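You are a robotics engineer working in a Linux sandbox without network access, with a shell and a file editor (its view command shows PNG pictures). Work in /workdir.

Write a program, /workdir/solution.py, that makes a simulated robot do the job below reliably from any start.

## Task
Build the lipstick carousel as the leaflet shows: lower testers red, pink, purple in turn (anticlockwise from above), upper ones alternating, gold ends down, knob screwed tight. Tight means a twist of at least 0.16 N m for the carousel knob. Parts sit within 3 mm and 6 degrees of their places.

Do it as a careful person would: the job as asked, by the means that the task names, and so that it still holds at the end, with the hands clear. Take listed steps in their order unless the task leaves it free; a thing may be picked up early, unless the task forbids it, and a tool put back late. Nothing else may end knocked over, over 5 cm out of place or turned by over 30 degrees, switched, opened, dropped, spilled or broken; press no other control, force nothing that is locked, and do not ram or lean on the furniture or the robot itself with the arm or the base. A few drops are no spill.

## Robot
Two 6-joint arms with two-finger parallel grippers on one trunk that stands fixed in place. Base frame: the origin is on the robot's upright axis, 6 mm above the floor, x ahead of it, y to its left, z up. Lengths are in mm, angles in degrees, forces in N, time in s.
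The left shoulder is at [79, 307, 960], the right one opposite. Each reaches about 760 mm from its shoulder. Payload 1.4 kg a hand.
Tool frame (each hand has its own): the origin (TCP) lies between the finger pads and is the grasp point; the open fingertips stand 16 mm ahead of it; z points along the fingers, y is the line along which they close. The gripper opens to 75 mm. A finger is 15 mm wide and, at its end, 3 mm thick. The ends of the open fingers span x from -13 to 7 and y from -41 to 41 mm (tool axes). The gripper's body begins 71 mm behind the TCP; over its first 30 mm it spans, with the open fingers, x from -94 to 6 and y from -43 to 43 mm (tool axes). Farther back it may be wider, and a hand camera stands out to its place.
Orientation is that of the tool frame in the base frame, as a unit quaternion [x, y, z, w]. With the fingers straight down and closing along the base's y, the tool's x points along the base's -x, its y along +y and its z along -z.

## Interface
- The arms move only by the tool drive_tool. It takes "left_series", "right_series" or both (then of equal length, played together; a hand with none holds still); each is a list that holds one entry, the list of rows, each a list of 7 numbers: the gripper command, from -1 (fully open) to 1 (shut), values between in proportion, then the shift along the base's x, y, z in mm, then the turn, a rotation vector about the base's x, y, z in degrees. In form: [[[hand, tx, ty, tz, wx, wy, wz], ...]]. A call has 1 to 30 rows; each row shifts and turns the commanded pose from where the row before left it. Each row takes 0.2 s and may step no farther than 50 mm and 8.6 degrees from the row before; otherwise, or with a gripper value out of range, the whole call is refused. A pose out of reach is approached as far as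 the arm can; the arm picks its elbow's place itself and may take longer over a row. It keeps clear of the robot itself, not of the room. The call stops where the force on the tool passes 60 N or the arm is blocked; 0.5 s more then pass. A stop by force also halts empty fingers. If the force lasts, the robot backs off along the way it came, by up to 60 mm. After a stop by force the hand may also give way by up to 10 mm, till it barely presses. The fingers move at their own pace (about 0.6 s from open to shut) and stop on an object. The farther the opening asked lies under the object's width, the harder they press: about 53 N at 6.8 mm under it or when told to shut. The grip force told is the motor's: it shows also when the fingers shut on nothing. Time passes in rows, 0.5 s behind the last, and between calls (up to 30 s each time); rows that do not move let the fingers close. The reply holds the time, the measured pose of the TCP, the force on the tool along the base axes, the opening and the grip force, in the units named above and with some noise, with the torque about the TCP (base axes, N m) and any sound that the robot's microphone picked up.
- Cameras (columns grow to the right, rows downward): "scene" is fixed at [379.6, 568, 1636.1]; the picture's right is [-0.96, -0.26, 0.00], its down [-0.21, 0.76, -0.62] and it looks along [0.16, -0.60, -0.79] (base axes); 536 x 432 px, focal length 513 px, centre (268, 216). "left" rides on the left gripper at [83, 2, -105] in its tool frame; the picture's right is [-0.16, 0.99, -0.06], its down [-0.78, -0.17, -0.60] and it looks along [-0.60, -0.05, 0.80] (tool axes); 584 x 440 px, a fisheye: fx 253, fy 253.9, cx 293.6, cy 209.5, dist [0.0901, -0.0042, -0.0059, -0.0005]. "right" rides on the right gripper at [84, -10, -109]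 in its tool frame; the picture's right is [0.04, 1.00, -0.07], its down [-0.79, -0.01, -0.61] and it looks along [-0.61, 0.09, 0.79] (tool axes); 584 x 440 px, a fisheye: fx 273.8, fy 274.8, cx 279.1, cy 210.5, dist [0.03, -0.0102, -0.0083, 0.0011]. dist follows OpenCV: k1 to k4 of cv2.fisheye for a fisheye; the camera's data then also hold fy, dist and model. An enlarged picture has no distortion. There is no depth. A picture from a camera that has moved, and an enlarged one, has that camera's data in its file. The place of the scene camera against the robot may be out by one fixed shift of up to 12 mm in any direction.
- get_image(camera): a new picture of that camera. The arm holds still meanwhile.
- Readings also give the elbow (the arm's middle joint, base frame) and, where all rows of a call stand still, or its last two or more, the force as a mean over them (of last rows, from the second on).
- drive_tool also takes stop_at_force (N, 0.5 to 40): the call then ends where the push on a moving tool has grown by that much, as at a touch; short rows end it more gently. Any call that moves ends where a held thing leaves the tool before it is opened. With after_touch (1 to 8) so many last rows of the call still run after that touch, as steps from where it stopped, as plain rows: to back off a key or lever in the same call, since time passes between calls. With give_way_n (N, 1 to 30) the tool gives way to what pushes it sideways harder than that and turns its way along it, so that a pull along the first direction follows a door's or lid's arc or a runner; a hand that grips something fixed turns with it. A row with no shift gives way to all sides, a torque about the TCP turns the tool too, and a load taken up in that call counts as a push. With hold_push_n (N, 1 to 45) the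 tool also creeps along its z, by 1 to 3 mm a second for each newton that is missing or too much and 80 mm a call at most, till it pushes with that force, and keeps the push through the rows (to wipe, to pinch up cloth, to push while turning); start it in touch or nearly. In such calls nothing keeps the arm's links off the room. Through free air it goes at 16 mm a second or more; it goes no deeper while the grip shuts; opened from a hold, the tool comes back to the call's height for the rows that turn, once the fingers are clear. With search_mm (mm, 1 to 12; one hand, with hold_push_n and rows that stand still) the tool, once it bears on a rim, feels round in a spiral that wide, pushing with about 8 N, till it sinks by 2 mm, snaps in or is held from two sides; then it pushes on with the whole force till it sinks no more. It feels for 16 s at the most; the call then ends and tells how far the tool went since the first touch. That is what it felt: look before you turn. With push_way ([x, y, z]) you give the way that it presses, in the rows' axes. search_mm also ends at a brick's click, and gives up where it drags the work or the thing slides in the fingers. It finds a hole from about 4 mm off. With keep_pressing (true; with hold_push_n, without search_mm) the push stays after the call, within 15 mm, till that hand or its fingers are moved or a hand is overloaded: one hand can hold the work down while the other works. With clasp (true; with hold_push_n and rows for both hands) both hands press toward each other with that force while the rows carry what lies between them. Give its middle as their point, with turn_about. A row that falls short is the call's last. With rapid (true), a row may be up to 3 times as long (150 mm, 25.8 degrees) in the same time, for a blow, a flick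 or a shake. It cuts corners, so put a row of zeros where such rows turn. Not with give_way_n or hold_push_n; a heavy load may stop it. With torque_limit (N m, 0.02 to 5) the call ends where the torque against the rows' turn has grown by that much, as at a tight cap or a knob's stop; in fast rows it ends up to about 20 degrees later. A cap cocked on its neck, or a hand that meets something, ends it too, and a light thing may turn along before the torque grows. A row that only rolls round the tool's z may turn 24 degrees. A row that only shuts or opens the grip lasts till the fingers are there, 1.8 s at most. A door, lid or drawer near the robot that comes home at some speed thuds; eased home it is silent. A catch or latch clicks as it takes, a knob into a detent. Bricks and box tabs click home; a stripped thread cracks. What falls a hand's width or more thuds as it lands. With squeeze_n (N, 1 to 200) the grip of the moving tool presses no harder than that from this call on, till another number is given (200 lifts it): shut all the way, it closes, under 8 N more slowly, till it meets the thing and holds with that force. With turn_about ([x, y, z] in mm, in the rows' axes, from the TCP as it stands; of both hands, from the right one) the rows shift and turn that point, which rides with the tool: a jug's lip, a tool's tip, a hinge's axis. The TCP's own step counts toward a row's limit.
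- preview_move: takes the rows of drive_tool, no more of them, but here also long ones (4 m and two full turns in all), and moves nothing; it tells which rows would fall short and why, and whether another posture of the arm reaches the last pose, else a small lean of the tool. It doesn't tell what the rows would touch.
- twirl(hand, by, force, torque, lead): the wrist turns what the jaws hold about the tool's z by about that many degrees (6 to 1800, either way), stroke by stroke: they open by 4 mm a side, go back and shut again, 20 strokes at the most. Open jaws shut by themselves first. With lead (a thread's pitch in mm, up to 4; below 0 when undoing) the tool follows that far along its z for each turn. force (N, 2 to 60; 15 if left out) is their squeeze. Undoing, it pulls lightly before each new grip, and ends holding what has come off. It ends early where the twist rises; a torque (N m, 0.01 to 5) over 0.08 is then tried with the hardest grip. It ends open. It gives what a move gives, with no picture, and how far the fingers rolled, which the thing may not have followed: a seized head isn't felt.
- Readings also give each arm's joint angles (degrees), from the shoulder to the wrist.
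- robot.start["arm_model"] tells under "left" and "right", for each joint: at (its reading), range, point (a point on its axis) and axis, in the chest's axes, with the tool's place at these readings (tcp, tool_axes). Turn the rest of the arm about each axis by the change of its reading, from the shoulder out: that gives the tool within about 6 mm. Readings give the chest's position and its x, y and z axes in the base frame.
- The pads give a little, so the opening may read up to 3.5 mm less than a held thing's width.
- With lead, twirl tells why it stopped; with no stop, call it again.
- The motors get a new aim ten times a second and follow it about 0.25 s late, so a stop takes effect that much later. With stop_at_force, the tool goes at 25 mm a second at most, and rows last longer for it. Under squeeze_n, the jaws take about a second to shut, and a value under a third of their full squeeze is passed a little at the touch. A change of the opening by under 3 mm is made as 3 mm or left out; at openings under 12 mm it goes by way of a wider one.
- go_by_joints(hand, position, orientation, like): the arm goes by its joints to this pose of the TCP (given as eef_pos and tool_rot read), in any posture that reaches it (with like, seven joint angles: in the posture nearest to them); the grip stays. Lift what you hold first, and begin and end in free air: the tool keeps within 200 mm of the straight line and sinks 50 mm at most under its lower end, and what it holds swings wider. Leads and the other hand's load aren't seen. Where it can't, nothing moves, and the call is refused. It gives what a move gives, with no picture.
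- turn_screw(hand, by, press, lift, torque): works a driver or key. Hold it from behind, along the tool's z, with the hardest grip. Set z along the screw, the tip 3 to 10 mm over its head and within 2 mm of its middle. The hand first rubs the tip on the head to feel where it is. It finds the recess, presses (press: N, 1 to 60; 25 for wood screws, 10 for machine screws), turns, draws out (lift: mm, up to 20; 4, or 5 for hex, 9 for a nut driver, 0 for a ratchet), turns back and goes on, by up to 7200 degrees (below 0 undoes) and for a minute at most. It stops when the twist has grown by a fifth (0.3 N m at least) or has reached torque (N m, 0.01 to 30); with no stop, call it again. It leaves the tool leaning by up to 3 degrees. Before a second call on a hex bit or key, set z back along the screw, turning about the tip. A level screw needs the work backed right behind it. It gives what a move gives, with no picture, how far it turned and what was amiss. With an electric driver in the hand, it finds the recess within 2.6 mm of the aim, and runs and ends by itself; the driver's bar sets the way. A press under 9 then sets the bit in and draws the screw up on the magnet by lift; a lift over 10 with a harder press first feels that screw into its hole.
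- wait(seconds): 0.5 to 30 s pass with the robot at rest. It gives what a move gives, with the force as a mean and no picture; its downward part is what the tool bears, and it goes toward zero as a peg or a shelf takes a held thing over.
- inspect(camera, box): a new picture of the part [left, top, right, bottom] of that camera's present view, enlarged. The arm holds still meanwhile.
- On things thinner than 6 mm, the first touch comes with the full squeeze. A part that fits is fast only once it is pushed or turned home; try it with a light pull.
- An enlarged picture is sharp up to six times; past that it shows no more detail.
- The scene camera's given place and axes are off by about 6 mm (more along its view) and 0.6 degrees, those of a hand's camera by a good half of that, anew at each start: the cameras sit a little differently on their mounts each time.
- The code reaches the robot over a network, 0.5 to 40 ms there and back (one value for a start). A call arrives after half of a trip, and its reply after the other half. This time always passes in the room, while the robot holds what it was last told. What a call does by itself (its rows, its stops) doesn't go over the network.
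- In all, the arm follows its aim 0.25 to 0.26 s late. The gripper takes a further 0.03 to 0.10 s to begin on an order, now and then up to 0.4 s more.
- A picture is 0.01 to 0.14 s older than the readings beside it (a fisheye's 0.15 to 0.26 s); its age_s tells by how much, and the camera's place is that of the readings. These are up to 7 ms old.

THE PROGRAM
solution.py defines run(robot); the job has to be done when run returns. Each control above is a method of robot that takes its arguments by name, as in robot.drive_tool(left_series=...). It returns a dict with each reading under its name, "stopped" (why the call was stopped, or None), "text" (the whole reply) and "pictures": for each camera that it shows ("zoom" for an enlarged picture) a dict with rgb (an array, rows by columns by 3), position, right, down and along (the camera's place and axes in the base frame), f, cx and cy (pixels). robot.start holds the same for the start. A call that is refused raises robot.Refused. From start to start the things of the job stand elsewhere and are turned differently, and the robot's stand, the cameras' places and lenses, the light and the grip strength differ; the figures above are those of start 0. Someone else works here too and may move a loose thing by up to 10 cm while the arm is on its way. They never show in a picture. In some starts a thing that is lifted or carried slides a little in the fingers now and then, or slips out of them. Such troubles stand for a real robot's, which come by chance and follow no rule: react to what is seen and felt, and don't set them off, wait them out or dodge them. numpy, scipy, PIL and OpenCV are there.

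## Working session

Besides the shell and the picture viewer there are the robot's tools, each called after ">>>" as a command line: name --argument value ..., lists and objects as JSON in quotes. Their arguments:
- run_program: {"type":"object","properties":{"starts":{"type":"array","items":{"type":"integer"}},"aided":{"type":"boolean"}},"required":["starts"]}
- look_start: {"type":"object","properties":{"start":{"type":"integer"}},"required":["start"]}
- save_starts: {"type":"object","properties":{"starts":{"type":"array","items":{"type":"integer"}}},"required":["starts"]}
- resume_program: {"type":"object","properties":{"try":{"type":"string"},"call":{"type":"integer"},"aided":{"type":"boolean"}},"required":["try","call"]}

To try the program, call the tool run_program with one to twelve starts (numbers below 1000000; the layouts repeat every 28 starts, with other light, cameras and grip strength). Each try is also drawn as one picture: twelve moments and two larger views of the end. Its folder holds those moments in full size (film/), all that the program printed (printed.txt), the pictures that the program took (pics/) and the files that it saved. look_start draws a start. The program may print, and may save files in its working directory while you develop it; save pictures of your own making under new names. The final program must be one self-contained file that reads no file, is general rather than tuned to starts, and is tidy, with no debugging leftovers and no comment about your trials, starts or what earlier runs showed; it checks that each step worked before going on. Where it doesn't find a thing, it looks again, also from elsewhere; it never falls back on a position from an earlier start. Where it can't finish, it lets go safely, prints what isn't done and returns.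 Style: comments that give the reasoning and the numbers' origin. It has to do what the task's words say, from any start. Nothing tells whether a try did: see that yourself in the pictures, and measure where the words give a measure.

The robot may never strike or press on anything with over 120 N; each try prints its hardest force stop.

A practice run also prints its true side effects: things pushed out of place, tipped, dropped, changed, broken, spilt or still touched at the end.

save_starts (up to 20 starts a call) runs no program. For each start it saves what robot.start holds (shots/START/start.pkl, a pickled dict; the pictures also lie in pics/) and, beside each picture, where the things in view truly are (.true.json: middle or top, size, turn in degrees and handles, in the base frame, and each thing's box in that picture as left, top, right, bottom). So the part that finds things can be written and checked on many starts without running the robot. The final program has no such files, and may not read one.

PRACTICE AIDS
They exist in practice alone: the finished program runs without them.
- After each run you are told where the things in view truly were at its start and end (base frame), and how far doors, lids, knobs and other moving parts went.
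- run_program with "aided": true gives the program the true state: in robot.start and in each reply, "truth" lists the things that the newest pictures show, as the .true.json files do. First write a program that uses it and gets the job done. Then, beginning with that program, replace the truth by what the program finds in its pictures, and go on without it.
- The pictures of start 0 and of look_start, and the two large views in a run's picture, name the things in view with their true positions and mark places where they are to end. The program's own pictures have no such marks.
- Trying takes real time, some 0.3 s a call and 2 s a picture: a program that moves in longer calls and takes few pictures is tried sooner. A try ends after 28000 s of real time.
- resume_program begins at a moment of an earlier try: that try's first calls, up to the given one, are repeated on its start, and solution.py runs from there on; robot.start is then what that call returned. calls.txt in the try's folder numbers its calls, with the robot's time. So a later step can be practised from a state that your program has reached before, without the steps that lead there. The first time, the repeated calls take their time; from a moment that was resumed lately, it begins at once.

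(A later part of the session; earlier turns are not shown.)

```bash
cd /workdir && cat src/40_arm.py src/50_calib.py src/60_bench.py
```

```text
# --------------------------------------------------------------------------
# Driving an arm by its true pose
# --------------------------------------------------------------------------

# How far (degrees) each joint's command has to lead before friction lets it go, as the
# readings show it; a little on the low side, so that corrections do not overshoot.
FRICTION_LEAD = np.array([0.16, 0.42, 0.28, 0.33, 0.23, 0.2])
FIRST_JOINT = np.eye(6)[0]
BALL = 42.0     # balls of this radius cover the arm's links


class Stopped(Trouble):
    """The robot broke off a move."""


class Arm:
    def __init__(self, robot, side):
        self.robot, self.side = robot, side
        self.sign = 1 if side == "left" else -1
        self.kin = Kinematics(robot.start, side)
        self.lens = robot.start["pictures"][side]
        self.given_mount = self.kin.tool.inverse() @ camera_pose(self.lens)
        self.seen_mount = self.given_mount
        self.shape = HandShape(self.given_mount)
        self.gains = np.ones(3)
        self.other = None
        self.reading = Reading(self.kin.zero, 0.0, FULL_OPENING)
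        self.command, self.grip = self.kin.tool, -1.0
        self.held, self.hold = None, None       # the part in the fingers, and its pose in the tool frame
        self.read(robot.start)

    def read(self, reply):
        """The joints are told to 0.1 degrees only; the TCP's place, told to 0.1 mm, refines them."""
        joints = np.array(reply[self.side + "_joint angles"], float)[JOINTS]
        tool, jacobian = self.kin.jacobian(joints)
        J = jacobian[:3]
        joints += np.linalg.solve(J.T @ J + 10 * np.eye(6), J.T @ (reply[self.side + "_eef_pos"] - tool.p))
        swing = (joints[0] - self.reading.joints[0]) / max(self.kin.errors[PLAY], 0.02)
        self.reading = Reading(joints, np.clip(self.reading.play + swing, -1, 1), reply[self.side + "_opening"])
        self.force, self.torque = np.array(reply[self.side + "_ft_force"]), np.array(reply[self.side + "_torque"])
        self.refresh()

    def refresh(self):
        self.pose = self.kin.truth(self.reading)
        if self.held:
            self.held.pose = self.pose @ self.hold

    @property
    def opening(self):
        return self.reading.opening

    @property
    def posture(self):
        """The joints' readings, less the play that the first one has taken up."""
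        return self.reading.joints - FIRST_JOINT * self.kin.errors[PLAY] * self.reading.play

    def posture_for(self, pose):
        """The elbow-up posture for a pose, and how far it falls short."""
        return self.kin.inverse(pose, np.array([bearing(pose.p - self.kin.shoulder), 35, 60, 25, 90, 0]))

    def balls(self, posture):
        """The middles of balls that cover the forearm and the wrist, and of such as cover the hand."""
        tool, points, axes = self.kin.forward(posture + self.kin.slips(posture, self.kin.errors))
        links = np.vstack([np.linspace(points[2], points[3], 9), (points[3] + points[4]) / 2,
                           points[4] + np.outer([0, 40, 80], axes[4])])
        hand = np.vstack([box((-65, -20), (-22, 22), (-65, -20))[[0, 2, 4, 5, 6, 7]], box((-45, 15, 75), [0], [-115])])
        return tool, links, tool.out(hand)

    def mount(self, errors=None):
        errors = self.kin.errors if errors is None else errors
        return self.seen_mount.turned(errors[MOUNT][3:], 5 * UP).shifted(errors[MOUNT][:3])

    @property
    def camera(self):
        return self.pose @ self.mount()

    def hand(self):
        return HandAt(self.shape, self.pose, self.opening)

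    def fisheye(self, points):
        """Where points show in the camera's whole picture."""
        lens, local = self.lens, self.camera.into(points)
        angle = np.arctan2(norm(local[:, :2]), local[:, 2]).clip(0, 1.3)
        angle = angle * (1 + sum(k * angle ** (2 * i + 2) for i, k in enumerate(lens["dist"])))
        return unit(local[:, :2]) * angle[:, None] * [lens["f"], lens["fy"]] + [lens["cx"], lens["cy"]]

    def look(self, points):
        """An enlarged picture that takes in the points."""
        pixels = self.fisheye(np.asarray(points, float))
        size = np.array(self.lens["rgb"].shape[1::-1])
        # Under a sixth of the width there is no more detail; over 400 pixels the rim is stretched too far.
        half = np.clip(np.ptp(pixels, axis=0).max() / 2 + 20, size[0] / 12, 200)
        middle = np.clip((pixels.min(axis=0) + pixels.max(axis=0)) / 2, half, size - half)
        frame = [int(v) for v in np.r_[middle - half, middle + half]]
        picture = self.robot.inspect(camera=self.side, box=frame)["pictures"]["zoom"]
        view = View(picture, self.camera, self.gains, [self.hand(), self.other.hand()])
        view.arm, view.reading = self, self.reading
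        return view

    def drive(self, commands, **options):
        """Sends the arm through commanded poses, one a row."""
        rows = []
        for command in between([self.command, *commands], 49.0, 8.5):
            rows.append([self.grip, *map(float, np.round(command.minus(self.command), 4))])
            self.command = command
        for first in range(0, len(rows), 30):
            reply = self.robot.drive_tool(**{self.side + "_series": [rows[first:first + 30]]}, **options)
            self.other.read(reply)
            self.read(reply)
            if reply["stopped"]:
                note("STOP", self.side, reply["stopped"], self.pose, self.force)  #D
                self.command = self.kin.forward(self.reading.joints)[0]
                raise Stopped(f"the {self.side} arm stopped: {reply['stopped']}")

    def move(self, postures, free=True, **options):
        """Goes through postures, one a row, leading each joint by its friction and the first by its play."""
        joints, play, half_play = self.reading.joints, self.reading.play, self.kin.errors[PLAY]
        commands, way = [], np.zeros(6)
        for posture in postures:
            wanted = posture[0] - (joints[0] - half_play * play)
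            if abs(wanted) > 0.02:      # for less than 0.2 mm, crossing the play is not worth it
                play = np.sign(wanted)
            goal = posture + FIRST_JOINT * half_play * play
            way, joints = np.clip(way + (goal - joints) / 0.04, -1, 1), goal
            commands.append(self.kin.forward(joints + way * FRICTION_LEAD)[0])
        # The last row stands still, so that the next picture (0.25 s old) shows the arm at rest.
        self.drive(commands + commands[-1:], **options)
        miss = joints - self.reading.joints
        note('  move', self.side, len(postures), self.pose, 'miss', miss, 'F', self.force, 'op', self.opening)  #D
        if free:
            # What is missed in free air is sag under a load, or a command that the robot has changed;
            # up to 0.25 degrees it is mostly chance.
            chance = 0.65 * np.clip(miss, -0.5, 0.5)
            self.command = self.kin.forward(self.reading.joints + chance + way * FRICTION_LEAD)[0]

    def follow(self, poses, pace=12.0, **options):
        """Goes straight from one true pose to the next, by that many mm a row."""
        postures = [self.posture]
        for pose in between([self.pose, *poses], pace, min(7.0, pace / 2)):
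            postures.append(self.kin.inverse(pose, postures[-1])[0])
        self.move(postures[1:], **options)

    def nudge(self, point, shift, **options):
        """Shifts a point of the tool by a few mm.

        Each joint that moves comes to rest a little at random, so only the shoulder and two
        wrist joints move; the others are commanded to where they stick.
        """
        _, points, axes = self.kin.forward(self.kin.true_joints(self.reading, self.kin.errors))
        moving = [1, 3, 4]
        slopes = np.radians(np.cross(axes[moving], point - points[moving])).T
        step = np.zeros(6)
        step[moving] = np.linalg.solve(slopes.T @ slopes + 0.1 * np.eye(3), slopes.T @ shift)
        self.move(np.linspace(self.posture, self.posture + step, int(norm(shift) / 3) + 2)[1:], **options)

    def set_fingers(self, opening, **options):
        self.grip = float(np.clip(1 - 2 * opening / FULL_OPENING, -1, 1))
        self.drive([self.command], **options)

    def take(self, part):
        self.held, self.hold = part, self.pose.inverse() @ part.pose


def camera_pose(picture):
    return Pose(picture["position"], turn(turn_of(np.c_[picture["right"], picture["down"], picture["along"]])))


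def between(poses, shift, angle):
    """Poses along straight legs, no farther apart than that; the first is left out."""
    steps = []
    for a, b in zip(poses, poses[1:]):
        gap = b.minus(a)
        count = int(max(norm(gap[:3]) / shift, norm(gap[3:]) / angle)) + 1
        steps += [a.plus(gap * (i + 1) / count) for i in range(count)]
    return steps


# --------------------------------------------------------------------------
# Calibration: the fingers tell how a camera sits, the parts how an arm errs
# --------------------------------------------------------------------------

def balance_colours(arm, views, table):
    """The counter is grey, and fills most of the patch before the robot."""
    patch = box(range(430, 730, 15), range(-350, 351, 15), [table])
    shades = np.vstack([view.pick(view.rgb, view.project(patch[view.sees(patch, ())])) for view in views]) + 1.0
    arm.gains[:] = 1 / np.median(shades / shades.mean(axis=1, keepdims=True), axis=0)


def find_mount(arm, views):
    """Sets the camera's place on the hand by where the open fingers show in its pictures."""
    fingers = Part("fingers", Pose([0, 0, 0]), 1.0)
    belief = Belief(fingers.pose, 2.5, 2.5, 0.3, 0.3)       # the brief's error of a hand camera's place
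    sightings = []
    for view in views:
        own = copy.copy(view)
        own.expected, own.hands, own.spread = arm.given_mount, [], np.full(6, 0.01)
        sightings += Find([own], fingers, belief).sightings
    fingers.pose = Pose(np.median([sighting.part.pose.p for sighting in sightings], axis=0))
    for reach in (3, 2, 2):
        for sighting in sightings:
            sighting.part = fingers
            sighting.match(reach)
        adjust(sightings, {fingers: belief})
    arm.seen_mount = fingers.pose.inverse() @ arm.given_mount
    arm.shape = HandShape(arm.seen_mount)
    return sightings


def calibrate(bench, sightings, slack):
    """One least-squares step for both arms' errors, the kit's scale, the counter's height and all poses."""
    parts = list({id(s.part): s.part for s in sightings}.values())
    views = list({id(s.view): s.view for s in sightings}.values())
    count = len(ERROR_MEAN)
    scale, table, first = 2 * count, 2 * count + 1, 2 * count + 2
    index = {id(thing): first + 6 * i + np.arange(6) for i, thing in enumerate(parts + views)}
    index.update({id(arm): count * i + np.arange(count) for i, arm in enumerate(bench.arms)})
    H = np.zeros((first + 6 * len(parts + views),) * 2)
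    g = np.zeros(len(H))

    def add(columns, slopes, misses):
        H[np.ix_(columns, columns)] += slopes.T @ slopes
        g[columns] += slopes.T @ misses

    for arm in bench.arms:
        add(index[id(arm)], np.diag(1 / ERROR_SPREAD), (arm.kin.errors - ERROR_MEAN) / ERROR_SPREAD)
    add([scale], np.array([[20.0]]), np.array([20 * (bench.scale - 1)]))
    for part in parts:
        # All stand on the counter; the testers stand on the rack's floor, with some play.
        racked = part.kind == "tester"
        rest = Pose(np.r_[part.pose.p[:2], bench.table + racked * RACK_FLOOR * bench.scale],
                    turn(turn_onto(part.axis, UP)) @ part.pose.R)
        root = Belief(rest, 100, *((1.0, 1.0) if racked else (0.15, 0.03)), spin_of(part, 30)).inverse
        add(np.r_[index[id(part)], table], np.c_[root, -root[:, 2]], root @ part.pose.minus(rest))
    for view in views:
        arm = view.arm
        poses = [arm.kin.truth(view.reading, errors) @ arm.mount(errors)
                 for errors in arm.kin.errors + 0.01 * np.eye(count + 1, count, -1)]
        slopes = np.array([pose.minus(poses[0]) / 0.01 for pose in poses[1:]]).T
        off = view.pose.minus(poses[0]) / view.spread
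        weight = 1 / np.sqrt(1 + off @ off / (12 * slack ** 2))
        add(np.r_[index[id(view)], index[id(arm)]], weight * np.c_[np.eye(6), -slopes] / view.spread[:, None],
            weight * off)
    for sighting in sightings:
        misses, by_part, by_view, by_scale = sighting.equations(slack)
        add(np.r_[index[id(sighting.part)], index[id(sighting.view)], scale], np.c_[by_part, by_view, by_scale], misses)

    step = -np.linalg.solve(H, g)
    bench.scale += step[scale]
    bench.table += step[table]
    for arm in bench.arms:
        arm.kin.errors = arm.kin.errors + step[index[id(arm)]]
        arm.refresh()
    for thing in parts + views:
        thing.pose = thing.pose.plus(step[index[id(thing)]])
    for part in bench.parts:
        part.scale = bench.scale


def spin_of(part, degrees):
    """Only a plate shows how it is turned about its axis."""
    return degrees if len(part.shape.cups) else 0.0


# --------------------------------------------------------------------------
# The bench: what stands where
# --------------------------------------------------------------------------

LARGE_PARTS = [(kind, None) for kind in ("large plate", "small plate", "drum")]
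SMALL_PARTS = ([("tester", colour) for colour in 2 * CAP_COLOURS]
               + [(kind, None) for kind in ("spacer", "knob", "ring", "ring")])
BODY_PAINTS = {"foot": "maroon", "large plate": "cream", "small plate": "cream", "drum": "maroon", "spacer": "maroon",
               "knob": "gold", "ring": "steel"}
RACK_FLOOR = 4.0
# Lookout posts (x, y outward, z, heading inward, tilt).  Near the middle they clear the
# post on a counter of ordinary height; together they vary every joint, for the calibration.
LOOKOUTS = [(300, 330, 1040, 25, 15), (400, 150, 1030, 30, 15), (400, 90, 1030, 0, 22), (450, 130, 1030, 15, 40),
            (450, 240, 1030, -20, 22), (450, 400, 1000, 10, 20), (520, 380, 950, 50, 25), (560, 320, 930, 70, 32),
            (590, 310, 930, 25, 28)]


class Bench:
    def __init__(self, robot):
        self.arms = self.left, self.right = Arm(robot, "left"), Arm(robot, "right")
        self.left.other, self.right.other = self.right, self.left
        self.parts = []
        self.scale, self.table = 1.0, 740.0     # first guesses; both are measured in the survey

    def tour(self):
        views = []
        for arm in self.arms:
            for x, y, z, heading, tilt in LOOKOUTS:
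                arm.follow([Pose([x, arm.sign * y, z], attitude(-arm.sign * heading, tilt))], 35)
                views.append(arm.look(arm.camera.out([[-0.9, -0.25, 1], [0.9, -0.25, 1]])))
            arm.follow([Pose([300, arm.sign * 400, 1000], attitude(0, 15))], 35)
        return views

    def place_views(self, views):
        for view in views:
            arm = view.arm
            tool = arm.kin.truth(view.reading)
            view.expected = view.pose = tool @ arm.mount()
            view.hands[0] = HandAt(arm.shape, tool, view.reading.opening)

    def fit_arms(self, views, finds):
        sightings = [sighting for find in finds for sighting in find.sightings]
        for find in finds:
            for sighting in find.sightings:
                sighting.part = find.original
        for slack in (300, 30, 6, 3, 2, 1.5):
            if slack < 5:
                for sighting in sightings:
                    sighting.trace()
                    sighting.match(slack)
            calibrate(self, sightings, slack)
        note('calib', len(sightings), np.array([v.pose.minus(v.arm.kin.truth(v.reading) @ v.arm.mount()) for v in views]).std(0), np.mean([s.share() for s in sightings]), 100 * self.scale, self.table)  #D
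        self.last = sightings  #D
        self.nu = [v.pose.minus(v.arm.kin.truth(v.reading) @ v.arm.mount()) for v in views]  #D
        self.place_views(views)

    def find_foot(self, views):
        """The foot is by far the thickest maroon patch; seen from all sides, it calibrates the arms."""
        places = []
        for view in views:
            depth = cv2.distanceTransform(cv2.medianBlur(np.uint8(view.paint("maroon") > 0.5), 9), cv2.DIST_L2, 3)
            _, thickness, _, pixel = cv2.minMaxLoc(depth)
            place = view.on_level(pixel, self.table)
            if thickness * view.pose.into(place)[2] / view.f > 25:
                places.append(place)
        if len(places) < 4:
            raise Trouble("the carousel's foot is not to be seen")
        self.foot = Part("foot", Pose(np.median(places, axis=0)), self.scale)
        self.parts.append(self.foot)
        for shift, angle in ((14, 2.5), (3, 0.6)):
            finds = [Find([view], self.foot, Belief(self.foot.pose, shift, shift, angle, angle, view.expected.p))
                     for view in views]
            least = 0.85 * np.median([find.edges for find in finds])
            self.fit_arms(views, [find for find in finds if find.edges > least])

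    def likely_places(self, part, views, others, most):
        """Places on the counter where the views agree on the part's paint, the likeliest first."""
        paint = part.colour or BODY_PAINTS[part.kind]
        xs, ys = np.arange(330, 850, 4.0), np.arange(-560, 560, 4.0)
        grid = np.stack(np.meshgrid(xs, ys, part.badge[2], indexing="ij"), axis=-1)[:, :, 0]
        votes, voters = np.zeros(grid.shape[:2]), np.full(grid.shape[:2], 0.3)
        for view in views:
            pixels = view.project(grid)
            suits = view.pick(view.paint(paint), pixels)
            # A view in which a (black) finger is in the way has no say.
            weight = view.covers(pixels) * np.maximum(1 - view.pick(view.paint("black"), pixels), suits)
            weight = weight * (300 / norm(grid - view.pose.p)).clip(0, 1) ** 2
            votes, voters = votes + weight * suits, voters + weight
        size = min(part.radius, 50) / 4
        votes = ndimage.gaussian_filter(votes / voters, 0.5 * size) - 0.5 * ndimage.gaussian_filter(votes / voters, 1.5 * size)
        peaks = (votes == ndimage.maximum_filter(votes, int(2 * size) + 1)) & (votes > 0.05)
        places = grid[peaks][np.argsort(-votes[peaks])]
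        for other in others:
            places = places[other.distance(places - part.badge + part.pose.p + 5 * part.axis) > 2]
        return places[:most]

    def best_views(self, part, views, others, most):
        """The views that show most of a part."""
        cloud, others = thinned(part.cloud(), 30), [other for other in others if other is not part]
        worth = [view.sees(cloud, others).mean() ** 2 * view.f / norm(part.middle - view.pose.p) for view in views]
        return [views[i] for i in np.argsort(worth)[::-1][:most] if worth[i] > 0.1]

    def search(self, part, views, others):
        """Seeks a part all over the counter, in the attitude and at the height that it has; gives the best find."""
        finds = []
        for place in self.likely_places(part, views, others, 6):
            trial = part.at(part.pose.shifted(place - part.badge))
            chosen = self.best_views(trial, views, others, 3)
            if len(part.shape.cups):
                spins = np.arange(0, 360 / len(part.shape.cups), 15)
                trial = max((Find(chosen[:1], part, Belief(trial.pose.plus([0, 0, 0, 0, 0, spin]), 8, 0.5, 0, 5), others)
                             for spin in spins), key=lambda find: find.score).part
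            finds.append(Find(chosen, part, Belief(trial.pose, 4, 0.8, 0, spin_of(part, 3)), others))
            if finds[-1].score > SURE:
                break
        return max(finds, key=lambda find: find.score, default=None)

    def find_parts(self, views, wanted):
        """Gives those that it did not find."""
        missing = []
        for kind, colour in wanted:
            part = Part(kind, Pose([0, 0, self.table]), self.scale, colour)
            if colour:
                part.pose, part.sunk = part.pose.shifted(RACK_FLOOR * self.scale * UP), 16.0
            find = self.search(part, views, self.parts)
            note('search', part, find and (find.part.pose.p, find.edges, find.fit, find.paints, find.score))  #D
            if find and find.score > LIKELY:
                self.parts.append(find.part)
            else:
                missing.append((kind, colour))
        return missing

    def recalibrate(self, views):
        finds = [Find([view], part, Belief(part.pose, 1.8, 1.2, 0, spin_of(part, 1)), self.parts) for part in self.parts
                 for view in self.best_views(part, views, self.parts, 3 if part.colour else 18 if part.radius > 50 else 6)]
        self.fit_arms(views, [find for find in finds if find.edges > 0.5 and find.fit > 0.55])

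    def find_clutter(self, views):
        """Points just over the counter, away from the kit, behind which hardly a view shows bare counter."""
        points = box(np.arange(400, 740, 6), np.arange(-520, 520, 6), self.table + np.array([7, 14, 21, 28]))
        bare, filled = np.zeros(len(points)), np.zeros(len(points))
        for view in views:
            pixels = view.project(points)
            _, saturation, brightness = view.pick(view.hsv(), pixels).T
            pale = (saturation < 0.35) & (brightness > 0.6)
            bare += view.covers(pixels) & pale
            filled += view.covers(pixels) & (saturation > 0.35)
        points = points[(bare < 1) & (filled >= 3)]
        for part in self.parts:
            points = points[part.distance(points) > 14]
        self.clutter = points

    def survey(self, views):
        for arm in self.arms:
            own = [view for view in views if view.arm is arm]
            balance_colours(arm, own, self.table)
            find_mount(arm, own)
        self.place_views(views)
        self.find_foot(views)
        missing = []
        for wanted in (LARGE_PARTS, SMALL_PARTS):
            missing = self.find_parts(views, missing + wanted)
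            self.recalibrate(views)
        missing = self.find_parts(views, missing)
        self.parts += [Part("socket", Pose(np.r_[part.pose.p[:2], self.table]), self.scale)
                       for part in self.parts if part.colour]
        self.find_clutter(views)
```

```bash
cd /workdir && cat src/70_plan.py src/80_build.py
```

```text
# --------------------------------------------------------------------------
# Keeping clear: gaps, the choice of poses, and routes
# --------------------------------------------------------------------------

AMPLE = 14.0        # the gap kept on the way: the arm cuts corners and swings by a few mm
ENOUGH = 6.0        # the gap wanted at a grip or a fit, where the hand is steered by sight


class Room:
    """What an arm has to keep clear of: the counter, the parts, other things, and the other arm."""

    def __init__(self, bench, arm, without=(), rival=None):
        self.arm, self.table = arm, bench.table
        parts = [part for part in bench.parts if part is not arm.held and part not in without]
        self.points = np.vstack([bench.clutter, *(part.cloud() for part in parts)])
        self.rival = np.vstack(arm.other.balls(arm.other.posture_for(rival)[0] if rival else arm.other.posture)[1:])

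    def hand_gap(self, pose, opening, load=None):
        """The least gap round the hand at a pose, and round a part that it carries."""
        local = pose.into(self.points)
        local = local[np.all(np.abs(local + 87 * UP) < np.array([100, 58, 103]) + AMPLE, axis=1)]
        gap = AMPLE
        for block, shift in self.arm.shape.blocks(opening):
            # The fingers are meant to come close to the counter.
            gap = block.distance(local - shift).min(initial=gap)
            gap = min(gap, pose.out(block.corners + shift)[:, 2].min() - self.table + ENOUGH * shift.any())
        if load:
            near = self.points[norm(self.points - load.middle) < load.reach + AMPLE]
            gap = min(load.distance(near).min(initial=gap), load.cloud()[:, 2].min() - self.table,
                      load.distance(self.rival).min() - BALL)
        return gap

    def arm_gap(self, posture):
        """The tool's pose in a posture, and the least gap round the arm's links."""
        tool, links, hand = self.arm.balls(posture)
        high = self.points[self.points[:, 2] > links[:, 2].min() - BALL - AMPLE]
        return tool, min(cdist(links, high).min(initial=1e3) - BALL, links[:, 2].min() - self.table - BALL,
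                         cdist(np.vstack([links, hand]), self.rival).min() - 2 * BALL)

    def choose(self, options, opening, least=-20.0):
        """The best of options (cost, poses, tag) as (worth, poses, tag); worth is the gap less the cost."""
        best = (least, None, None)
        for cost, poses, tag in sorted(options, key=lambda option: option[0]):
            gap = ENOUGH
            for pose in poses:
                if gap - cost > best[0] and gap > 0.5:
                    gap = min(gap, self.hand_gap(pose, opening))
            for pose in poses:
                if gap - cost > best[0] and gap > 0.5:
                    posture, short = self.arm.posture_for(pose) if self.arm.kin.may_reach(pose) else (None, 1)
                    gap = min(gap, self.arm_gap(posture)[1] - AMPLE + ENOUGH) if short < 0.3 else 0
            if gap - cost > best[0] and gap > 0.5:
                best = (gap - cost, poses, tag)
        return best

    def gap(self, posture):
        arm = self.arm
        tool, gap = self.arm_gap(posture)
        return min(gap, self.hand_gap(tool, arm.opening, arm.held and arm.held.at(tool @ arm.hold)))

    def length(self, a, b):
        """How far the hand's outer parts go from one posture to another: 3 mm for a degree of its turn."""
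        poses = [self.arm.kin.forward(posture)[0] for posture in (a, (a + b) / 2, b)]
        return sum(norm(step[:3]) + 3 * norm(step[3:]) for step in (poses[1].minus(poses[0]), poses[2].minus(poses[1])))

    def route(self, goal):
        """The shortest clear chain of postures to a pose, by way of places above and behind both ends."""
        arm = self.arm
        nodes = [arm.posture, arm.posture_for(goal)[0]]
        gaps = [self.gap(node) for node in nodes]

        def clear(i, j):
            # Near a tight end the gap may be as small as there, but it has to widen on the way.
            length = self.length(nodes[i], nodes[j])
            shares = np.random.default_rng(0).permutation(np.linspace(0, 1, int(length / 14) + 3)[1:-1])
            return all(self.gap(nodes[i] + share * (nodes[j] - nodes[i])) + 1.5
                       > min(AMPLE, gaps[i] + 0.05 * share * length, gaps[j] + 0.05 * (1 - share) * length)
                       for share in shares)

        if clear(0, 1):
            return nodes
        for end, pose in enumerate((arm.pose, goal)):
            back = unit((arm.kin.shoulder - pose.p) * [1, 1, 0])
            for rise, retreat in itertools.product((0, 45, 100, 180, 270), (0, 90, 190)):
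                if (rise or retreat) and pose.p[2] + rise < self.table + 370:
                    node = arm.kin.inverse(pose.shifted(rise * UP + retreat * back), nodes[end])[0]
                    if self.gap(node) >= AMPLE:
                        nodes, gaps = nodes + [node], gaps + [AMPLE]
        spots = np.array([self.arm.kin.forward(node)[0].out([[0, 0, 0], [80, 0, -100]]).ravel() for node in nodes])
        costs, checked = cdist(spots, spots) + 40, set()
        while True:
            before = shortest_path(costs, indices=0, return_predecessors=True)[1]
            chain = [1]
            while before[chain[0]] >= 0:
                chain.insert(0, before[chain[0]])
            if chain[0] != 0:
                raise Trouble(f"the {arm.side} arm has no clear way")
            for leg in zip(chain, chain[1:]):
                if leg not in checked and not clear(*leg):
                    costs[leg] = 0      # no edge
                    break
                checked.add(leg)
            else:
                return [nodes[i] for i in chain]

    def travel(self, goal):
        """Each leg starts and ends gently, so that the arm neither cuts corners nor jerks its load."""
        chain, postures = self.route(goal), []
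        for a, b in zip(chain, chain[1:]):
            shares = (1 - np.cos(np.linspace(0, np.pi, int(self.length(a, b) / 32) + 4)[1:])) / 2
            postures += list(a + np.outer(shares, b - a))
        self.arm.move(postures)


# --------------------------------------------------------------------------
# Handling: taking a part, and putting it on the post or into a cup
# --------------------------------------------------------------------------

FINGERTIP = np.array([6.3, 0.0, 16.0])      # the corner that is lowest when the hand is tilted
# For each kind, the radius that is gripped, and how far below the top the fingertips reach.
GRIPS = {"ring": (16.9, 7.3), "large plate": (14, 12), "small plate": (14, 13), "spacer": (10.9, 14),
         "drum": (22, 13), "knob": (15, 13), "tester": (9.4, 18)}
TILTS = (45, 48, 42, 50, 38, 52, 34, 55, 57, 59, 62, 65, 68)
SWINGS = range(-72, 73, 8)      # the hand's heading against the line from the shoulder
STANDOFF = 45.0                 # back along the fingers by this much, they are clear above the part
SQUEEZE = 15.0


def gripping(part, heading, tilt):
    """The tool's pose for a grip on an upright part; its axis runs just behind the fingertips' corner."""
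    axes = attitude(heading, tilt)
    return Pose(part.top - GRIPS[part.kind][1] * part.scale * UP + 1.5 * level(heading) - axes @ FINGERTIP, axes)


def carrying(hold, base, heading, lean=0.0):
    """The tool's pose at which a held part stands upright on base, or leans back by some degrees."""
    axes = turn(turn_onto(hold.R[:, 2], UP))
    axes = turn([0, 0, heading - heading_of(axes)]) @ axes @ turn([0, -lean, 0])
    return Pose(base - axes @ hold.p, axes)


def backed(pose, by=STANDOFF):
    return pose.shifted(-by * pose.R[:, 2])


def width_of(part):
    return 2 * GRIPS[part.kind][0] * part.scale


def ball(middle, radius):
    return middle + radius * np.vstack([circle(8), UP, -UP])


class Builder:
    def __init__(self, bench):
        self.bench, self.foot = bench, bench.foot
        self.stack = [bench.foot]       # the foot and all that is mounted on it

    def headings(self, arm, place):
        """Headings for the hand at a place, each with its cost."""
        return [(0.03 * abs(swing), bearing(place - arm.kin.shoulder) + swing) for swing in SWINGS]

    def seat(self):
        """Where the next part on the post comes to rest."""
        heights = [part.height for part in self.stack[1:] if not part.colour]
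        return self.foot.pose.p + (18 * self.bench.scale + sum(heights)) * UP

    def shift_stack(self, shift):
        for part in self.stack:
            part.pose = part.pose.shifted(shift * [1, 1, 0])

    def spin_plate(self, plate, angle):
        for part in [plate, *plate.riders.values()]:
            part.pose = part.pose.turned([0, 0, angle], self.foot.pose.p)

    def watch_post(self, arm):
        """Where an arm's camera sees the post about square to the other hand's heading."""
        heading = -65 * arm.sign
        return Pose(self.foot.pose.p - 200 * level(heading) + 235 * UP, attitude(heading, 42))

    def watch(self, arm):
        pose = self.watch_post(arm)
        if norm(pose.p - arm.pose.p) > 15:
            Room(self.bench, arm).travel(pose)
        if arm.grip > -1:
            arm.set_fingers(FULL_OPENING)

    def best_place(self, arm, part, seats, hold):
        """The best way to set a held part on one of some seats, as (worth, poses, (seat, heading, lean))."""
        options = []
        for number, seat in seats.items():
            twin = part.at(Pose(seat))
            # The post has to pass the gripper's body, and the camera has to stay off the counter: the lowest
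            # ring can only be brought within some mm of its seat, leaning as far as its short bore lets it.
            for lean, drop in ((0, 0), (4, 0), (7, 0), (9, 2), (9, 5)) if part.kind == "ring" else ((0, 0),):
                for cost, heading in self.headings(arm, seat):
                    end = carrying(hold, seat + drop * UP, heading, lean)
                    entry = 30 if part.colour else self.foot.top[2] + 15 - seat[2]
                    options.append((cost + 0.1 * (lean + drop) + self.seat_cost(arm, seat),
                                    [end, backed(end), end.shifted(entry * UP)], (number, heading, lean, drop)))
        return Room(self.bench, arm, [part], self.watch_post(arm.other)).choose(options, width_of(part) + 14)

    def seat_cost(self, arm, seat):
        """Cups on the hand's side of the post are best seen and reached."""
        return 0.03 * (seat - self.foot.pose.p)[:2] @ unit((seat - arm.kin.shoulder)[:2])

    def plan(self, part, seats):
        """The arm and the grip by which a part is best brought to one of some seats."""
        best = (-20.0, None, None)
        for rank, arm in enumerate(sorted(self.bench.arms, key=lambda arm: norm(part.pose.p - arm.kin.shoulder))):
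            room = Room(self.bench, arm, rival=self.watch_post(arm.other))
            for tilt in TILTS:
                extra = rank + 0.04 * abs(tilt - 45)
                options = [(cost + extra, [gripping(part, heading, tilt), backed(gripping(part, heading, tilt))], None)
                           for cost, heading in self.headings(arm, part.pose.p)]
                worth, poses, _ = room.choose(options, width_of(part) + 14, best[0] + 0.2)
                if poses:
                    worth = min(worth, self.best_place(arm, part, seats, poses[0].inverse() @ part.pose)[0] - extra)
                    if worth > best[0]:
                        best = (worth, arm, poses[0])
        note('plan', part, part.pose.p, best[0], best[1] and best[1].side, best[2])  #D
        if not best[1]:
            raise Trouble(f"the {part} cannot be gripped where it is")
        return best[1:]

    def sight_loose(self, arm, part, aside):
        view = arm.look(ball(part.middle, part.reach + 2 * aside))
        belief = Belief(part.pose, aside, 0.7, 1.5 if part.colour else 0.2, spin_of(part, 2))
        twin = measure([view], {part: belief}, self.bench.parts).get(part)
        if not twin:
            raise Trouble(f"the {part} is not where it was")
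        part.pose = twin.pose
        check(part)  #D

    def pick(self, part, seats):
        arm, grip = self.plan(part, seats)
        heading, tilt = heading_of(grip.R), tilt_of(grip.R)
        self.watch(arm.other)
        arm.set_fingers(width_of(part) + 14)
        Room(self.bench, arm).travel(backed(grip))
        self.sight_loose(arm, part, 2.5)
        arm.follow([gripping(part, heading, tilt)])
        for _ in range(3):
            self.sight_loose(arm, part, 1.2)
            miss = gripping(part, heading, tilt).out(FINGERTIP) - arm.pose.out(FINGERTIP)
            note(' grip miss', miss @ turn([0, 0, heading]))  #D
            if np.all(np.abs(miss @ turn([0, 0, heading])) < (1.5, 1.0, 1.0)):
                break
            arm.nudge(arm.pose.p, miss)
        arm.set_fingers(0, squeeze_n=SQUEEZE)
        note(' gripped', arm.opening, width_of(part))  #D
        if not -4.5 < arm.opening - width_of(part) < 2:
            raise Trouble(f"the fingers did not close on the {part}")
        arm.take(part)
        arm.hold.p[1] -= arm.hold.out(part.height * UP)[1]
        arm.follow([arm.pose.shifted(30 * UP)], 6)
        return arm

    def sight_fit(self, arm, target, mouth, doubt):
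        """Measures the held part and the thing that takes it, with both cameras; gives that thing's twin."""
        part = arm.held
        points = np.vstack([ball(part.middle, part.reach), ball(mouth, 30 if part.colour else 15)])
        views = [arm.look(points), arm.other.look(points)]
        views[1].spread = 2 * VIEW_SPREAD
        beliefs = {part: Belief(part.pose, doubt, doubt, 1.5 * doubt, spin_of(part, 2), arm.pose.p),
                   target: Belief(target.pose, 2 * doubt, 0.8, 0.4 if part.colour else 0.1, spin_of(target, 3 * doubt))}
        twins = measure(views, beliefs, self.bench.parts)
        for thing in beliefs:
            if thing not in twins:
                raise Trouble(f"the {thing} is not seen where it should be")
        part.pose = twins[part].pose
        arm.take(part)
        check(part, twins[target])  #D
        self.shift_stack(twins[target].pose.p - target.pose.p)
        if part.colour:
            self.spin_plate(target, twins[target].pose.minus(target.pose)[5])
        return twins[target]

    def line_up(self, arm, target, mouth, height, heading):
        """Brings the held part upright to that height over a point (in the target's own frame)."""
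        part = arm.held
        Room(self.bench, arm).travel(carrying(arm.hold, target.pose.out(mouth) + 15 * UP, heading))
        for attempt in range(6):
            goal = self.sight_fit(arm, target, target.pose.out(mouth), 0.5 if attempt else 1.2).pose.out(mouth)
            miss = goal + height * UP - part.pose.p
            note(' line-up miss', miss @ turn([0, 0, heading]), 'lean', part.lean)  #D
            if norm(miss[:2]) < 1.1 and abs(miss[2]) < 2.5 and part.lean < 1.5:
                return goal
            if norm(miss) > 3 or part.lean > 1.2:
                arm.follow([carrying(arm.hold, goal + height * UP, heading)], 5)
            else:
                arm.nudge(part.pose.p, miss)
        raise Trouble(f"the {part} could not be lined up")

    def let_go(self, arm):
        part, arm.held = arm.held, None
        arm.set_fingers(width_of(part) + 14)
        arm.follow([backed(arm.pose)])

    def put_on_post(self, arm):
        part = arm.held
        _, poses, way = self.best_place(arm, part, {0: self.seat()}, arm.hold)
        if not poses:
            raise Trouble(f"the {part} cannot be set down as it is held")
        _, heading, lean, drop = way
        note('put', part, way)  #D
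        tip = self.line_up(arm, self.foot, self.foot.height * UP, 4, heading)
        arm.nudge(part.pose.p, tip - 6 * UP - part.pose.p, free=False)
        seat = np.r_[tip[:2], self.seat()[2] + drop]
        arm.follow([carrying(arm.hold, tip - 25 * UP, heading), carrying(arm.hold, (tip + seat) / 2, heading, lean),
                    carrying(arm.hold, seat, heading, lean)][0 if seat[2] < tip[2] - 60 else 2:], 6, free=False)
        self.let_go(arm)
        part.pose = Pose(self.seat(), turn(turn_onto(part.axis, UP)) @ part.pose.R)
        part.riders = {}
        self.verify(arm, part)

    def verify(self, arm, part):
        points = ball(part.middle, part.reach + 10)
        views = [arm.look(points), arm.other.look(points)]
        views[1].spread = 2 * VIEW_SPREAD
        twin = measure(views, {part: Belief(part.pose, 2, 1, 0.5, spin_of(part, 5))}, self.bench.parts).get(part)
        if not twin:
            raise Trouble(f"the {part} is not in its place")
        check(twin)  #D
        self.stack.append(part)

    def empty_cups(self, plate, colour, order):
        """The cups that a tester of this colour may take, given those that are filled."""
        cups = plate.pose.out(plate.scale * plate.shape.cups)
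        return {i: cup for i, cup in enumerate(cups) if i not in plate.riders
                and all(order[(order.index(rider.colour) + i - j) % len(order)] == colour
                        for j, rider in plate.riders.items())}

    def put_in_cup(self, arm, plate, number):
        part, cup = arm.held, plate.scale * plate.shape.cups[number]
        part.sunk = -1.0
        _, poses, way = self.best_place(arm, part, {number: plate.pose.out(cup)}, arm.hold)
        if not poses:
            raise Trouble(f"the {part} cannot be set down as it is held")
        note('put', part, way)  #D
        heading, depth = way[1], 16 * plate.scale
        rim = self.line_up(arm, plate, cup + depth * UP, 3.5, heading)
        arm.nudge(part.pose.p, rim - 5 * UP - part.pose.p, free=False)
        arm.follow([carrying(arm.hold, rim - (depth - 0.5) * UP, heading)], 4, free=False)
        self.let_go(arm)
        part.pose = Pose(plate.pose.out(cup))
        self.verify(arm, part)
        plate.riders[number] = part

    def swing(self, arm, plate, angle):
        """Turns a plate by up to 70 degrees: the fingers stand loosely round a tester and lead it along."""
        post, options = self.foot.pose.p, []
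        self.watch(arm.other)
        for share in (1.0, 0.7, 0.4):
            for tester in plate.riders.values():
                for tilt, follow in itertools.product((45, 52), (0.5, 0.8)):
                    poses = []
                    for step in np.linspace(0, share * angle, 5):
                        there = tester.at(tester.pose.turned([0, 0, step], post))
                        ahead = bearing(post - arm.kin.shoulder)
                        poses.append(gripping(there, ahead + follow * wrap(bearing(post - there.pose.p) - ahead), tilt))
                    cost = 10 * (1 - share) + self.seat_cost(arm, poses[2].p) + 0.04 * tilt + follow
                    options.append((cost, [backed(poses[0]), *poses, backed(poses[-1])], (tester, share * angle)))
        opening = width_of(tester) + 8
        _, poses, way = Room(self.bench, arm, without=plate.riders.values()).choose(options, opening)
        if not poses:
            raise Trouble(f"the {plate} cannot be turned")
        note('swing', angle, way[0], way[1])  #D
        arm.set_fingers(width_of(tester) + 14)
        Room(self.bench, arm).travel(poses[0])
        arm.follow(poses[1:2])
        arm.set_fingers(width_of(tester) + 4)
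        arm.follow(poses[2:-1], 5, free=False)
        arm.set_fingers(width_of(tester) + 14)
        arm.follow(poses[-1:])
        self.spin_plate(plate, way[1])
        points = ball(plate.middle, plate.reach)
        views = [arm.look(points), arm.other.look(points)]
        twin = measure(views, {plate: Belief(plate.pose, 2, 0.8, 0.4, 5)}, self.bench.parts).get(plate)
        if not twin:
            raise Trouble(f"the {plate} is not seen where it should be")
        self.shift_stack(twin.pose.p - plate.pose.p)
        self.spin_plate(plate, twin.pose.minus(plate.pose)[5])

    def loose(self, kind, colour=None):
        return [part for part in self.bench.parts if (part.kind, part.colour) == (kind, colour) and part not in self.stack]

    def mount(self, kind):
        part = min(self.loose(kind), key=lambda part: min(norm(part.pose.p - arm.kin.shoulder) for arm in self.bench.arms))
        self.put_on_post(self.pick(part, {0: self.seat()}))
        return part

    def next_tester(self, plate, order):
        count, arm = len(plate.shape.cups), self.bench.right
        near = bearing(arm.kin.shoulder - self.foot.pose.p)
        offset = lambda i: wrap(bearing(plate.pose.R @ plate.shape.cups[i]) - near)
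        number = (list(plate.riders)[-1] - 1) % count if plate.riders else min(range(count), key=lambda i: abs(offset(i) - 57 + 180 / count))
        while abs(offset(number)) > 58:
            self.swing(arm, plate, np.clip(25 - offset(number), -90, 90))
        seats = {number: plate.pose.out(plate.scale * plate.shape.cups[number])}
        part = min(self.loose("tester", order[number % len(order)]), key=lambda part: norm(part.pose.p - arm.kin.shoulder))
        self.put_in_cup(self.pick(part, seats), plate, number)

    def build(self):
        while True:
            checkpoint(self)  #D
            column = [part for part in self.stack if not part.colour]
            top = column[-1]
            if len(top.shape.cups) > len(getattr(top, 'riders', ())):
                self.next_tester(top, COLOURS[top.kind])
            elif len(column) < len(COLUMN):
                self.mount(COLUMN[len(column)])
            else:
                return


COLUMN = ("foot", "ring", "large plate", "spacer", "ring", "small plate", "drum")
COLOURS = {"large plate": ("red", "pink", "purple"), "small plate": ("brown", "orange")}


def run(robot):
    bench = Bench(robot)
    bench.survey(bench.tour())
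    Builder(bench).build()
```

```bash
cd /workdir && for f in dev/build.sh dev/resume.sh dev/ed.py dev/lg.sh dev/hooks.py dev/rec.py dev/lib.py dev/mont.py dev/moves.py dev/t9.py; do echo "### $f"; cat $f; done; ls runs; ls runs/012_start28 | head -30; du -sh runs; df -h /workdir | tail -1
```

```text
### dev/build.sh
#!/bin/bash
# usage: build.sh [extra files...]  -> dev solution with recorder ; build.sh final
cd /workdir
if [ "$1" = final ]; then cat src/[0-9]*.py | grep -v '#D$' > solution.py; else cat src/[0-9]*.py dev/hooks.py "$@" dev/rec.py > solution.py; fi
python -c "import ast;ast.parse(open('solution.py').read())" && wc -l solution.py
### dev/resume.sh
#!/bin/bash
# resume.sh RUNDIR CALL [extra]: embeds that checkpoint
cd /workdir
python - "$@" <<'P'
import sys,base64,zlib
b=base64.b64encode(zlib.compress(open(f'runs/{sys.argv[1]}/ck_{sys.argv[2]}.pkl','rb').read())).decode()
open('/tmp/res.py','w').write(f'''
def run(robot):
    import base64,zlib,io
    robot.n={sys.argv[2]}
    b=_U(io.BytesIO(zlib.decompress(base64.b64decode("{b}")))).load()
    globals().get('experiment',Builder.build)(b)
''')
P
shift; shift; dev/build.sh /tmp/res.py "$@"
### dev/ed.py
import glob
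def sub(name,*pairs):
    p=glob.glob('/workdir/src/%s*.py'%name)[0] if not name.startswith('/') else name
    s=open(p).read()
    for a,b in zip(pairs[::2],pairs[1::2]):
        assert s.count(a)>=1,('missing',a)
        s=s.replace(a,b)
    open(p,'w').write(s)
def cut(name,a,b,new):
    p=glob.glob('/workdir/src/%s*.py'%name)[0];s=open(p).read();i=s.index(a);j=s.index(b,i+1) if b else len(s)
    open(p,'w').write(s[:i]+new+s[j:])
### dev/lg.sh
#!/bin/bash
# lg.sh RUN from to [exclude-regex]
awk -F: -v a=$2 -v b=$3 '$1+0>=a && $1+0<=b' /workdir/runs/$1/log.txt | grep -Ev "${4:-search|calib}" | sed -E 's/\.00([] )])/\1/g; s/([ [(-])0\./\1./g; s/  +/ /g; s/large plate/LP/g; s/small plate/SP/g; s/ tester/T/g' | cut -c1-${W:-200}
### dev/hooks.py


# ---------------- development hooks (not in the final program) ----------------
_LOG = [None]
def _fmt(a):
    if isinstance(a, (float, np.floating)): return '%.2f' % a
    if isinstance(a, Pose): return '<%s h%.1f t%.1f>' % (np.round(a.p, 1), heading_of(a.R), tilt_of(a.R))
    if isinstance(a, (tuple, list)): return '(' + ' '.join(map(_fmt, a)) + ')'
    if isinstance(a, np.ndarray): return '[' + ' '.join('%.2f' % v for v in a.ravel()) + ']'
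    return str(a)
def note(*a):
    r = globals().get('REC')
    if _LOG[0] is not False: print(('%d:' % r.n) if r else '', *map(_fmt, a), file=_LOG[0], flush=True)
def draw(view,sightings,text='',k=1,gamma=0.75):
    im=cv2.resize((255*(view.rgb[:,:,::-1]/255)**gamma).astype(np.uint8),None,fx=k,fy=k,interpolation=cv2.INTER_CUBIC)
    for s in sightings:
        if not len(s.points) or s.view is not view: continue
        px=view.project(s.places());ok=(s.strength>0)&(np.abs(s.misses())<1.8*s.tolerance)
        for p,o in zip(px,ok): cv2.circle(im,tuple(int(v) for v in np.clip(((p+.5)*k-.5)*16,-1e6,1e6)),18,(0,255,0) if o else (255,80,0),-1,cv2.LINE_AA,4)
    im=np.ascontiguousarray(im[::-1,::-1])
    cv2.putText(im,text,(3,20),0,0.7,(0,0,0),4);cv2.putText(im,text,(3,20),0,0.7,(0,255,255),2)
    return im
def show(tag, views, sightings):
    r = globals().get('REC')
    if r:
        for i, v in enumerate(views):
            cv2.imwrite('d_%04d_%d_%s.jpg' % (r.n, i, tag.replace(' ', '_')), draw(v, sightings, '%d %s' % (r.n, tag)))
_KN={'carousel foot':'foot','thrust ring':'ring','large carousel plate':'large plate','small carousel plate':'small plate','spacer tube':'spacer','sign drum':'drum','carousel knob':'knob'}
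def check(*parts):
    r = globals().get('REC')
    for p in parts:
        c = [t for t in (getattr(r, 'truth', None) or []) if _KN.get(t['name'], t['name'].replace('lipstick ', '')) == str(p)]
        if c:
            t = min(c, key=lambda t: norm(p.middle - t['centre']))
            note('     TRUTH', p, t['centre'], 'tilt', t['tilt'], 'yaw', t['yaw'], 'est-true', p.middle - t['centre'], 'lean', p.lean)
import pickle as _pkl
class _P(_pkl.Pickler):
    def persistent_id(s, o):
        if isinstance(o, type) and globals().get(o.__name__) is o and o.__module__ == __name__: return 'c:' + o.__name__
        if o is globals().get('REC', 0.5): return 'robot'
        if isinstance(o, Shape): return 's:' + [k for k, v in SHAPES.items() if v is o][0]
class _U(_pkl.Unpickler):
    def persistent_load(s, k): return globals().get('REC') if k == 'robot' else SHAPES[k[2:]] if k[0] == 's' else globals()[k[2:]]
def checkpoint(b):
    r = globals().get('REC')
    if r:
        with open('ck_%d.pkl' % r.n, 'wb') as f: _P(f).dump(b)
        note('CHECKPOINT', r.last['clock'])
def restore(path): return _U(open(path, 'rb')).load()
### dev/rec.py


# ---------------- development recorder (not in the final program) ----------------
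import pickle as _pk, time as _tm, traceback as _tb
np.set_printoptions(precision=2, suppress=True, linewidth=170)
class _Rec:
    def __init__(s, robot):
        s._r = robot; s.start = robot.start; s.Refused = robot.Refused; s.n = 0
        s.f = open('rec.pkl', 'wb'); _pk.dump(dict(robot.start), s.f); s.last = robot.start
    def __getattr__(s, name):
        fn = getattr(s._r, name)
        def call(**k):
            r = fn(**k); s.n += 1
            if name != 'inspect': s.last = r
            else: s.truth = r.get('truth')
            _pk.dump((name, k, dict(r)), s.f); s.f.flush()
            return r
        return call
_run = run
def run(robot):
    global REC
    _LOG[0] = open('log.txt', 'w'); REC = _Rec(robot); t = _tm.time(); c = _tm.process_time()
    try: _run(REC)
    except Exception: print(_tb.format_exc())
    print('calls', REC.n, 'real %.0f cpu %.0f clock %s' % (_tm.time() - t, _tm.process_time() - c, REC.last['clock']))
### dev/lib.py
import os
os.environ['OPENBLAS_NUM_THREADS']='1'
import glob,os,sys
_src=''.join(open(f).read() for f in sorted(glob.glob('/workdir/src/[0-9]*.py'))+['/workdir/dev/hooks.py'])
if open('/workdir/dev/_all.py').read()!=_src:
    _t='/workdir/dev/_all%d'%os.getpid();open(_t,'w').write(_src);os.replace(_t,'/workdir/dev/_all.py')
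from _all import *
import _all as S
import pickle,json,time
np.set_printoptions(precision=2,suppress=True,linewidth=160)
def truth(s):
    T={}
    for c in('scene','left','right'):
        for t in json.load(open(f'/workdir/shots/{s}/pics/000_{c}.true.json'))['things']:
            T[(t['name'],tuple(t['centre']))]=t
    return list(T.values())
def mont(ims,n,path='/workdir/dev/a.png',sz=None):
    H=max(i.shape[0] for i in ims);W=max(i.shape[1] for i in ims);o=[]
    for i in ims:
        c=np.zeros((H,W,3),np.uint8);c[:i.shape[0],:i.shape[1]]=i
        if sz: c=cv2.resize(c,(sz,sz*H//W),interpolation=cv2.INTER_AREA)
        o.append(c)
    while len(o)%n:o.append(np.zeros_like(o[0]))
    cv2.imwrite(path,np.vstack([np.hstack(o[i:i+n]) for i in range(0,len(o),n)]))
def rd_of(l,play=0):
    a=l['cam'];r=l['r'];return Reading(Pose(r[a+'_eef_pos'],Rotation.from_quat(r[a+'_tool_rot']).as_matrix()),np.array(r[a+'_joint angles'])[JOINTS],play,r[a+'_opening'])
def cam_of(p): return Pose(p['position'],turn(turn_of(np.c_[p['right'],p['down'],p['along']])))
def load(run):
    f=open(glob.glob(f'/workdir/runs/{run}')[0]+'/rec.pkl','rb');st=pickle.load(f);L=[]
    while True:
        try:L.append(pickle.load(f))
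        except Exception:break
    return st,L
def survey_views(run,n=None):
    "rebuild the views of a recorded run"
    st,L=load(run)
    class R: start=st
    rb=R();B=Bench(rb);V=[]
    for name,k,r in L:
        if name=='inspect':
            if k['camera']=='scene': continue
            rb.inspect=lambda **k:r;a=getattr(B,k['camera']);V.append(a.look(a.camera.out([[0,0,1]])))
            if len(V)==n:break
        else:
            for a in B.arms:a.read(r)
    return st,B,V
KN={'carousel foot':'foot','thrust ring':'ring','large carousel plate':'large plate','small carousel plate':'small plate','spacer tube':'spacer','sign drum':'drum','carousel knob':'knob'}
def tname(t): return KN.get(t['name'],t['name'].replace('lipstick ',''))
def compare(B,T,quiet=False):
    P=[];Q=[];miss=[]
    for t in T:
        c=[p for p in B.parts if str(p)==tname(t) and norm(p.middle-t['centre'])<32]
        if c:P.append(c[0].middle);Q.append(t['centre'])
        else: miss.append((tname(t),t['centre']))
    P=np.array(P);Q=np.array(Q);p=P-P.mean(0);q=Q-Q.mean(0);R=Rotation.align_vectors(p,q)[0];q=R.apply(q);k=(p*q).sum()/(q*q).sum()
    return f"shift {P.mean(0)-Q.mean(0)} turn {R.as_rotvec(degrees=True)} stretch {k:.4f} res {(p-k*q).std(0)} MISS {miss}"
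### dev/mont.py
import sys,cv2,numpy as np
out=sys.argv[1]; n=int(sys.argv[2]); fs=sys.argv[3:]
ims=[cv2.imread(f) for f in fs]
H=max(i.shape[0] for i in ims);W=max(i.shape[1] for i in ims)
o=[]
for f,i in zip(fs,ims):
    c=np.zeros((H,W,3),np.uint8);c[:i.shape[0],:i.shape[1]]=i
    cv2.putText(c,f.split('/')[-1][:-4],(3,14),0,0.5,(0,255,255),1);o.append(c)
while len(o)%n:o.append(np.zeros_like(o[0]))
cv2.imwrite(out,np.vstack([np.hstack(o[i:i+n]) for i in range(0,len(o),n)]))
### dev/moves.py
from lib import *
# things that jumped while no hand was near them
for run in sys.argv[1:]:
  for d in sorted(glob.glob('/workdir/runs/'+run)):
    if not os.path.exists(d+'/rec.pkl'): continue
    f=open(d+'/rec.pkl','rb');last=st=pickle.load(f);known=list(st.get('truth',[]));n=0;seen=[(t['name'],np.array(t['centre'])) for t in known]
    while True:
        try:name,k,r=pickle.load(f)
        except Exception:break
        n+=1
        for t in r.get('truth',[]):
            c=np.array(t['centre']);same=[p for m,p in seen if m==t['name']];dist=min([norm(p-c) for p in same],default=999)
            hands=[np.array(x[s+'_eef_pos']) for x in(last,r) if 'clock' in x for s in('left','right')]
            if dist>12 and dist<130 and min(norm(h-c) for h in hands)>75 and not 'brown' in t['name']:
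                print(d[14:],n,name,r.get('clock'),t['name'],min(same,key=lambda p:norm(p-c)),'->',c,'tilt',t['tilt'],'hands',[h.round().astype(int).tolist() for h in hands])
            if dist>3: seen.append((t['name'],c))
        if r['stopped']: print(d[14:],n,r.get('clock'),r['stopped'][:70])
        if 'clock' in r:last=r
### dev/t9.py
from lib import *
for s in map(int,sys.argv[1:]):
    S._LOG[0]=open(f'/tmp/s{s}.txt','w')
    t0=time.time();st,B,V=survey_views(f'008_start{s}');B.survey(V)
    k=[p for p in B.parts if p.kind=='knob'][0]
    print(s,compare(B,st['truth']),'t',round(time.time()-t0),'scale ratio %.4f'%(B.scale*217.6/st['truth'][0]['size'][2]),len(B.parts),len(B.clutter),'knob',k.pose.p,norm(k.pose.p[:2]-[60,-300]).round())
    print('   outl',[(i,n) for i,n in enumerate(B.nu) if norm(n/VIEW_SPREAD)>3.5])
002_start1
004_start4
005_start4
006_start4
006_start9
007_start4
008_start28
008_start29
008_start30
008_start33
008_start37
008_start44
008_start52
008_start54
009_start28
009_start29
010_start28
010_start37
011_start28
012_start28
012_start30
012_start32
013_start28
013_start30
calls.txt
ck_118.pkl
ck_149.pkl
ck_182.pkl
ck_215.pkl
ck_38.pkl
ck_61.pkl
ck_92.pkl
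d_0042_0_ring.jpg
d_0044_0_ring.jpg
d_0046_0_ring.jpg
d_0051_0_ring_foot.jpg
d_0051_1_ring_foot.jpg
d_0054_0_ring_foot.jpg
d_0054_1_ring_foot.jpg
d_0061_0_ring.jpg
d_0061_1_ring.jpg
d_0064_0_large_plate.jpg
d_0066_0_large_plate.jpg
d_0068_0_large_plate.jpg
d_0073_0_large_plate_foot.jpg
d_0073_1_large_plate_foot.jpg
d_0076_0_large_plate_foot.jpg
d_0076_1_large_plate_foot.jpg
d_0079_0_large_plate_foot.jpg
d_0079_1_large_plate_foot.jpg
d_0082_0_large_plate_foot.jpg
d_0082_1_large_plate_foot.jpg
d_0085_0_large_plate_foot.jpg
d_0085_1_large_plate_foot.jpg
10G	runs
/dev/vda        252G   12G   70G  15% /
```

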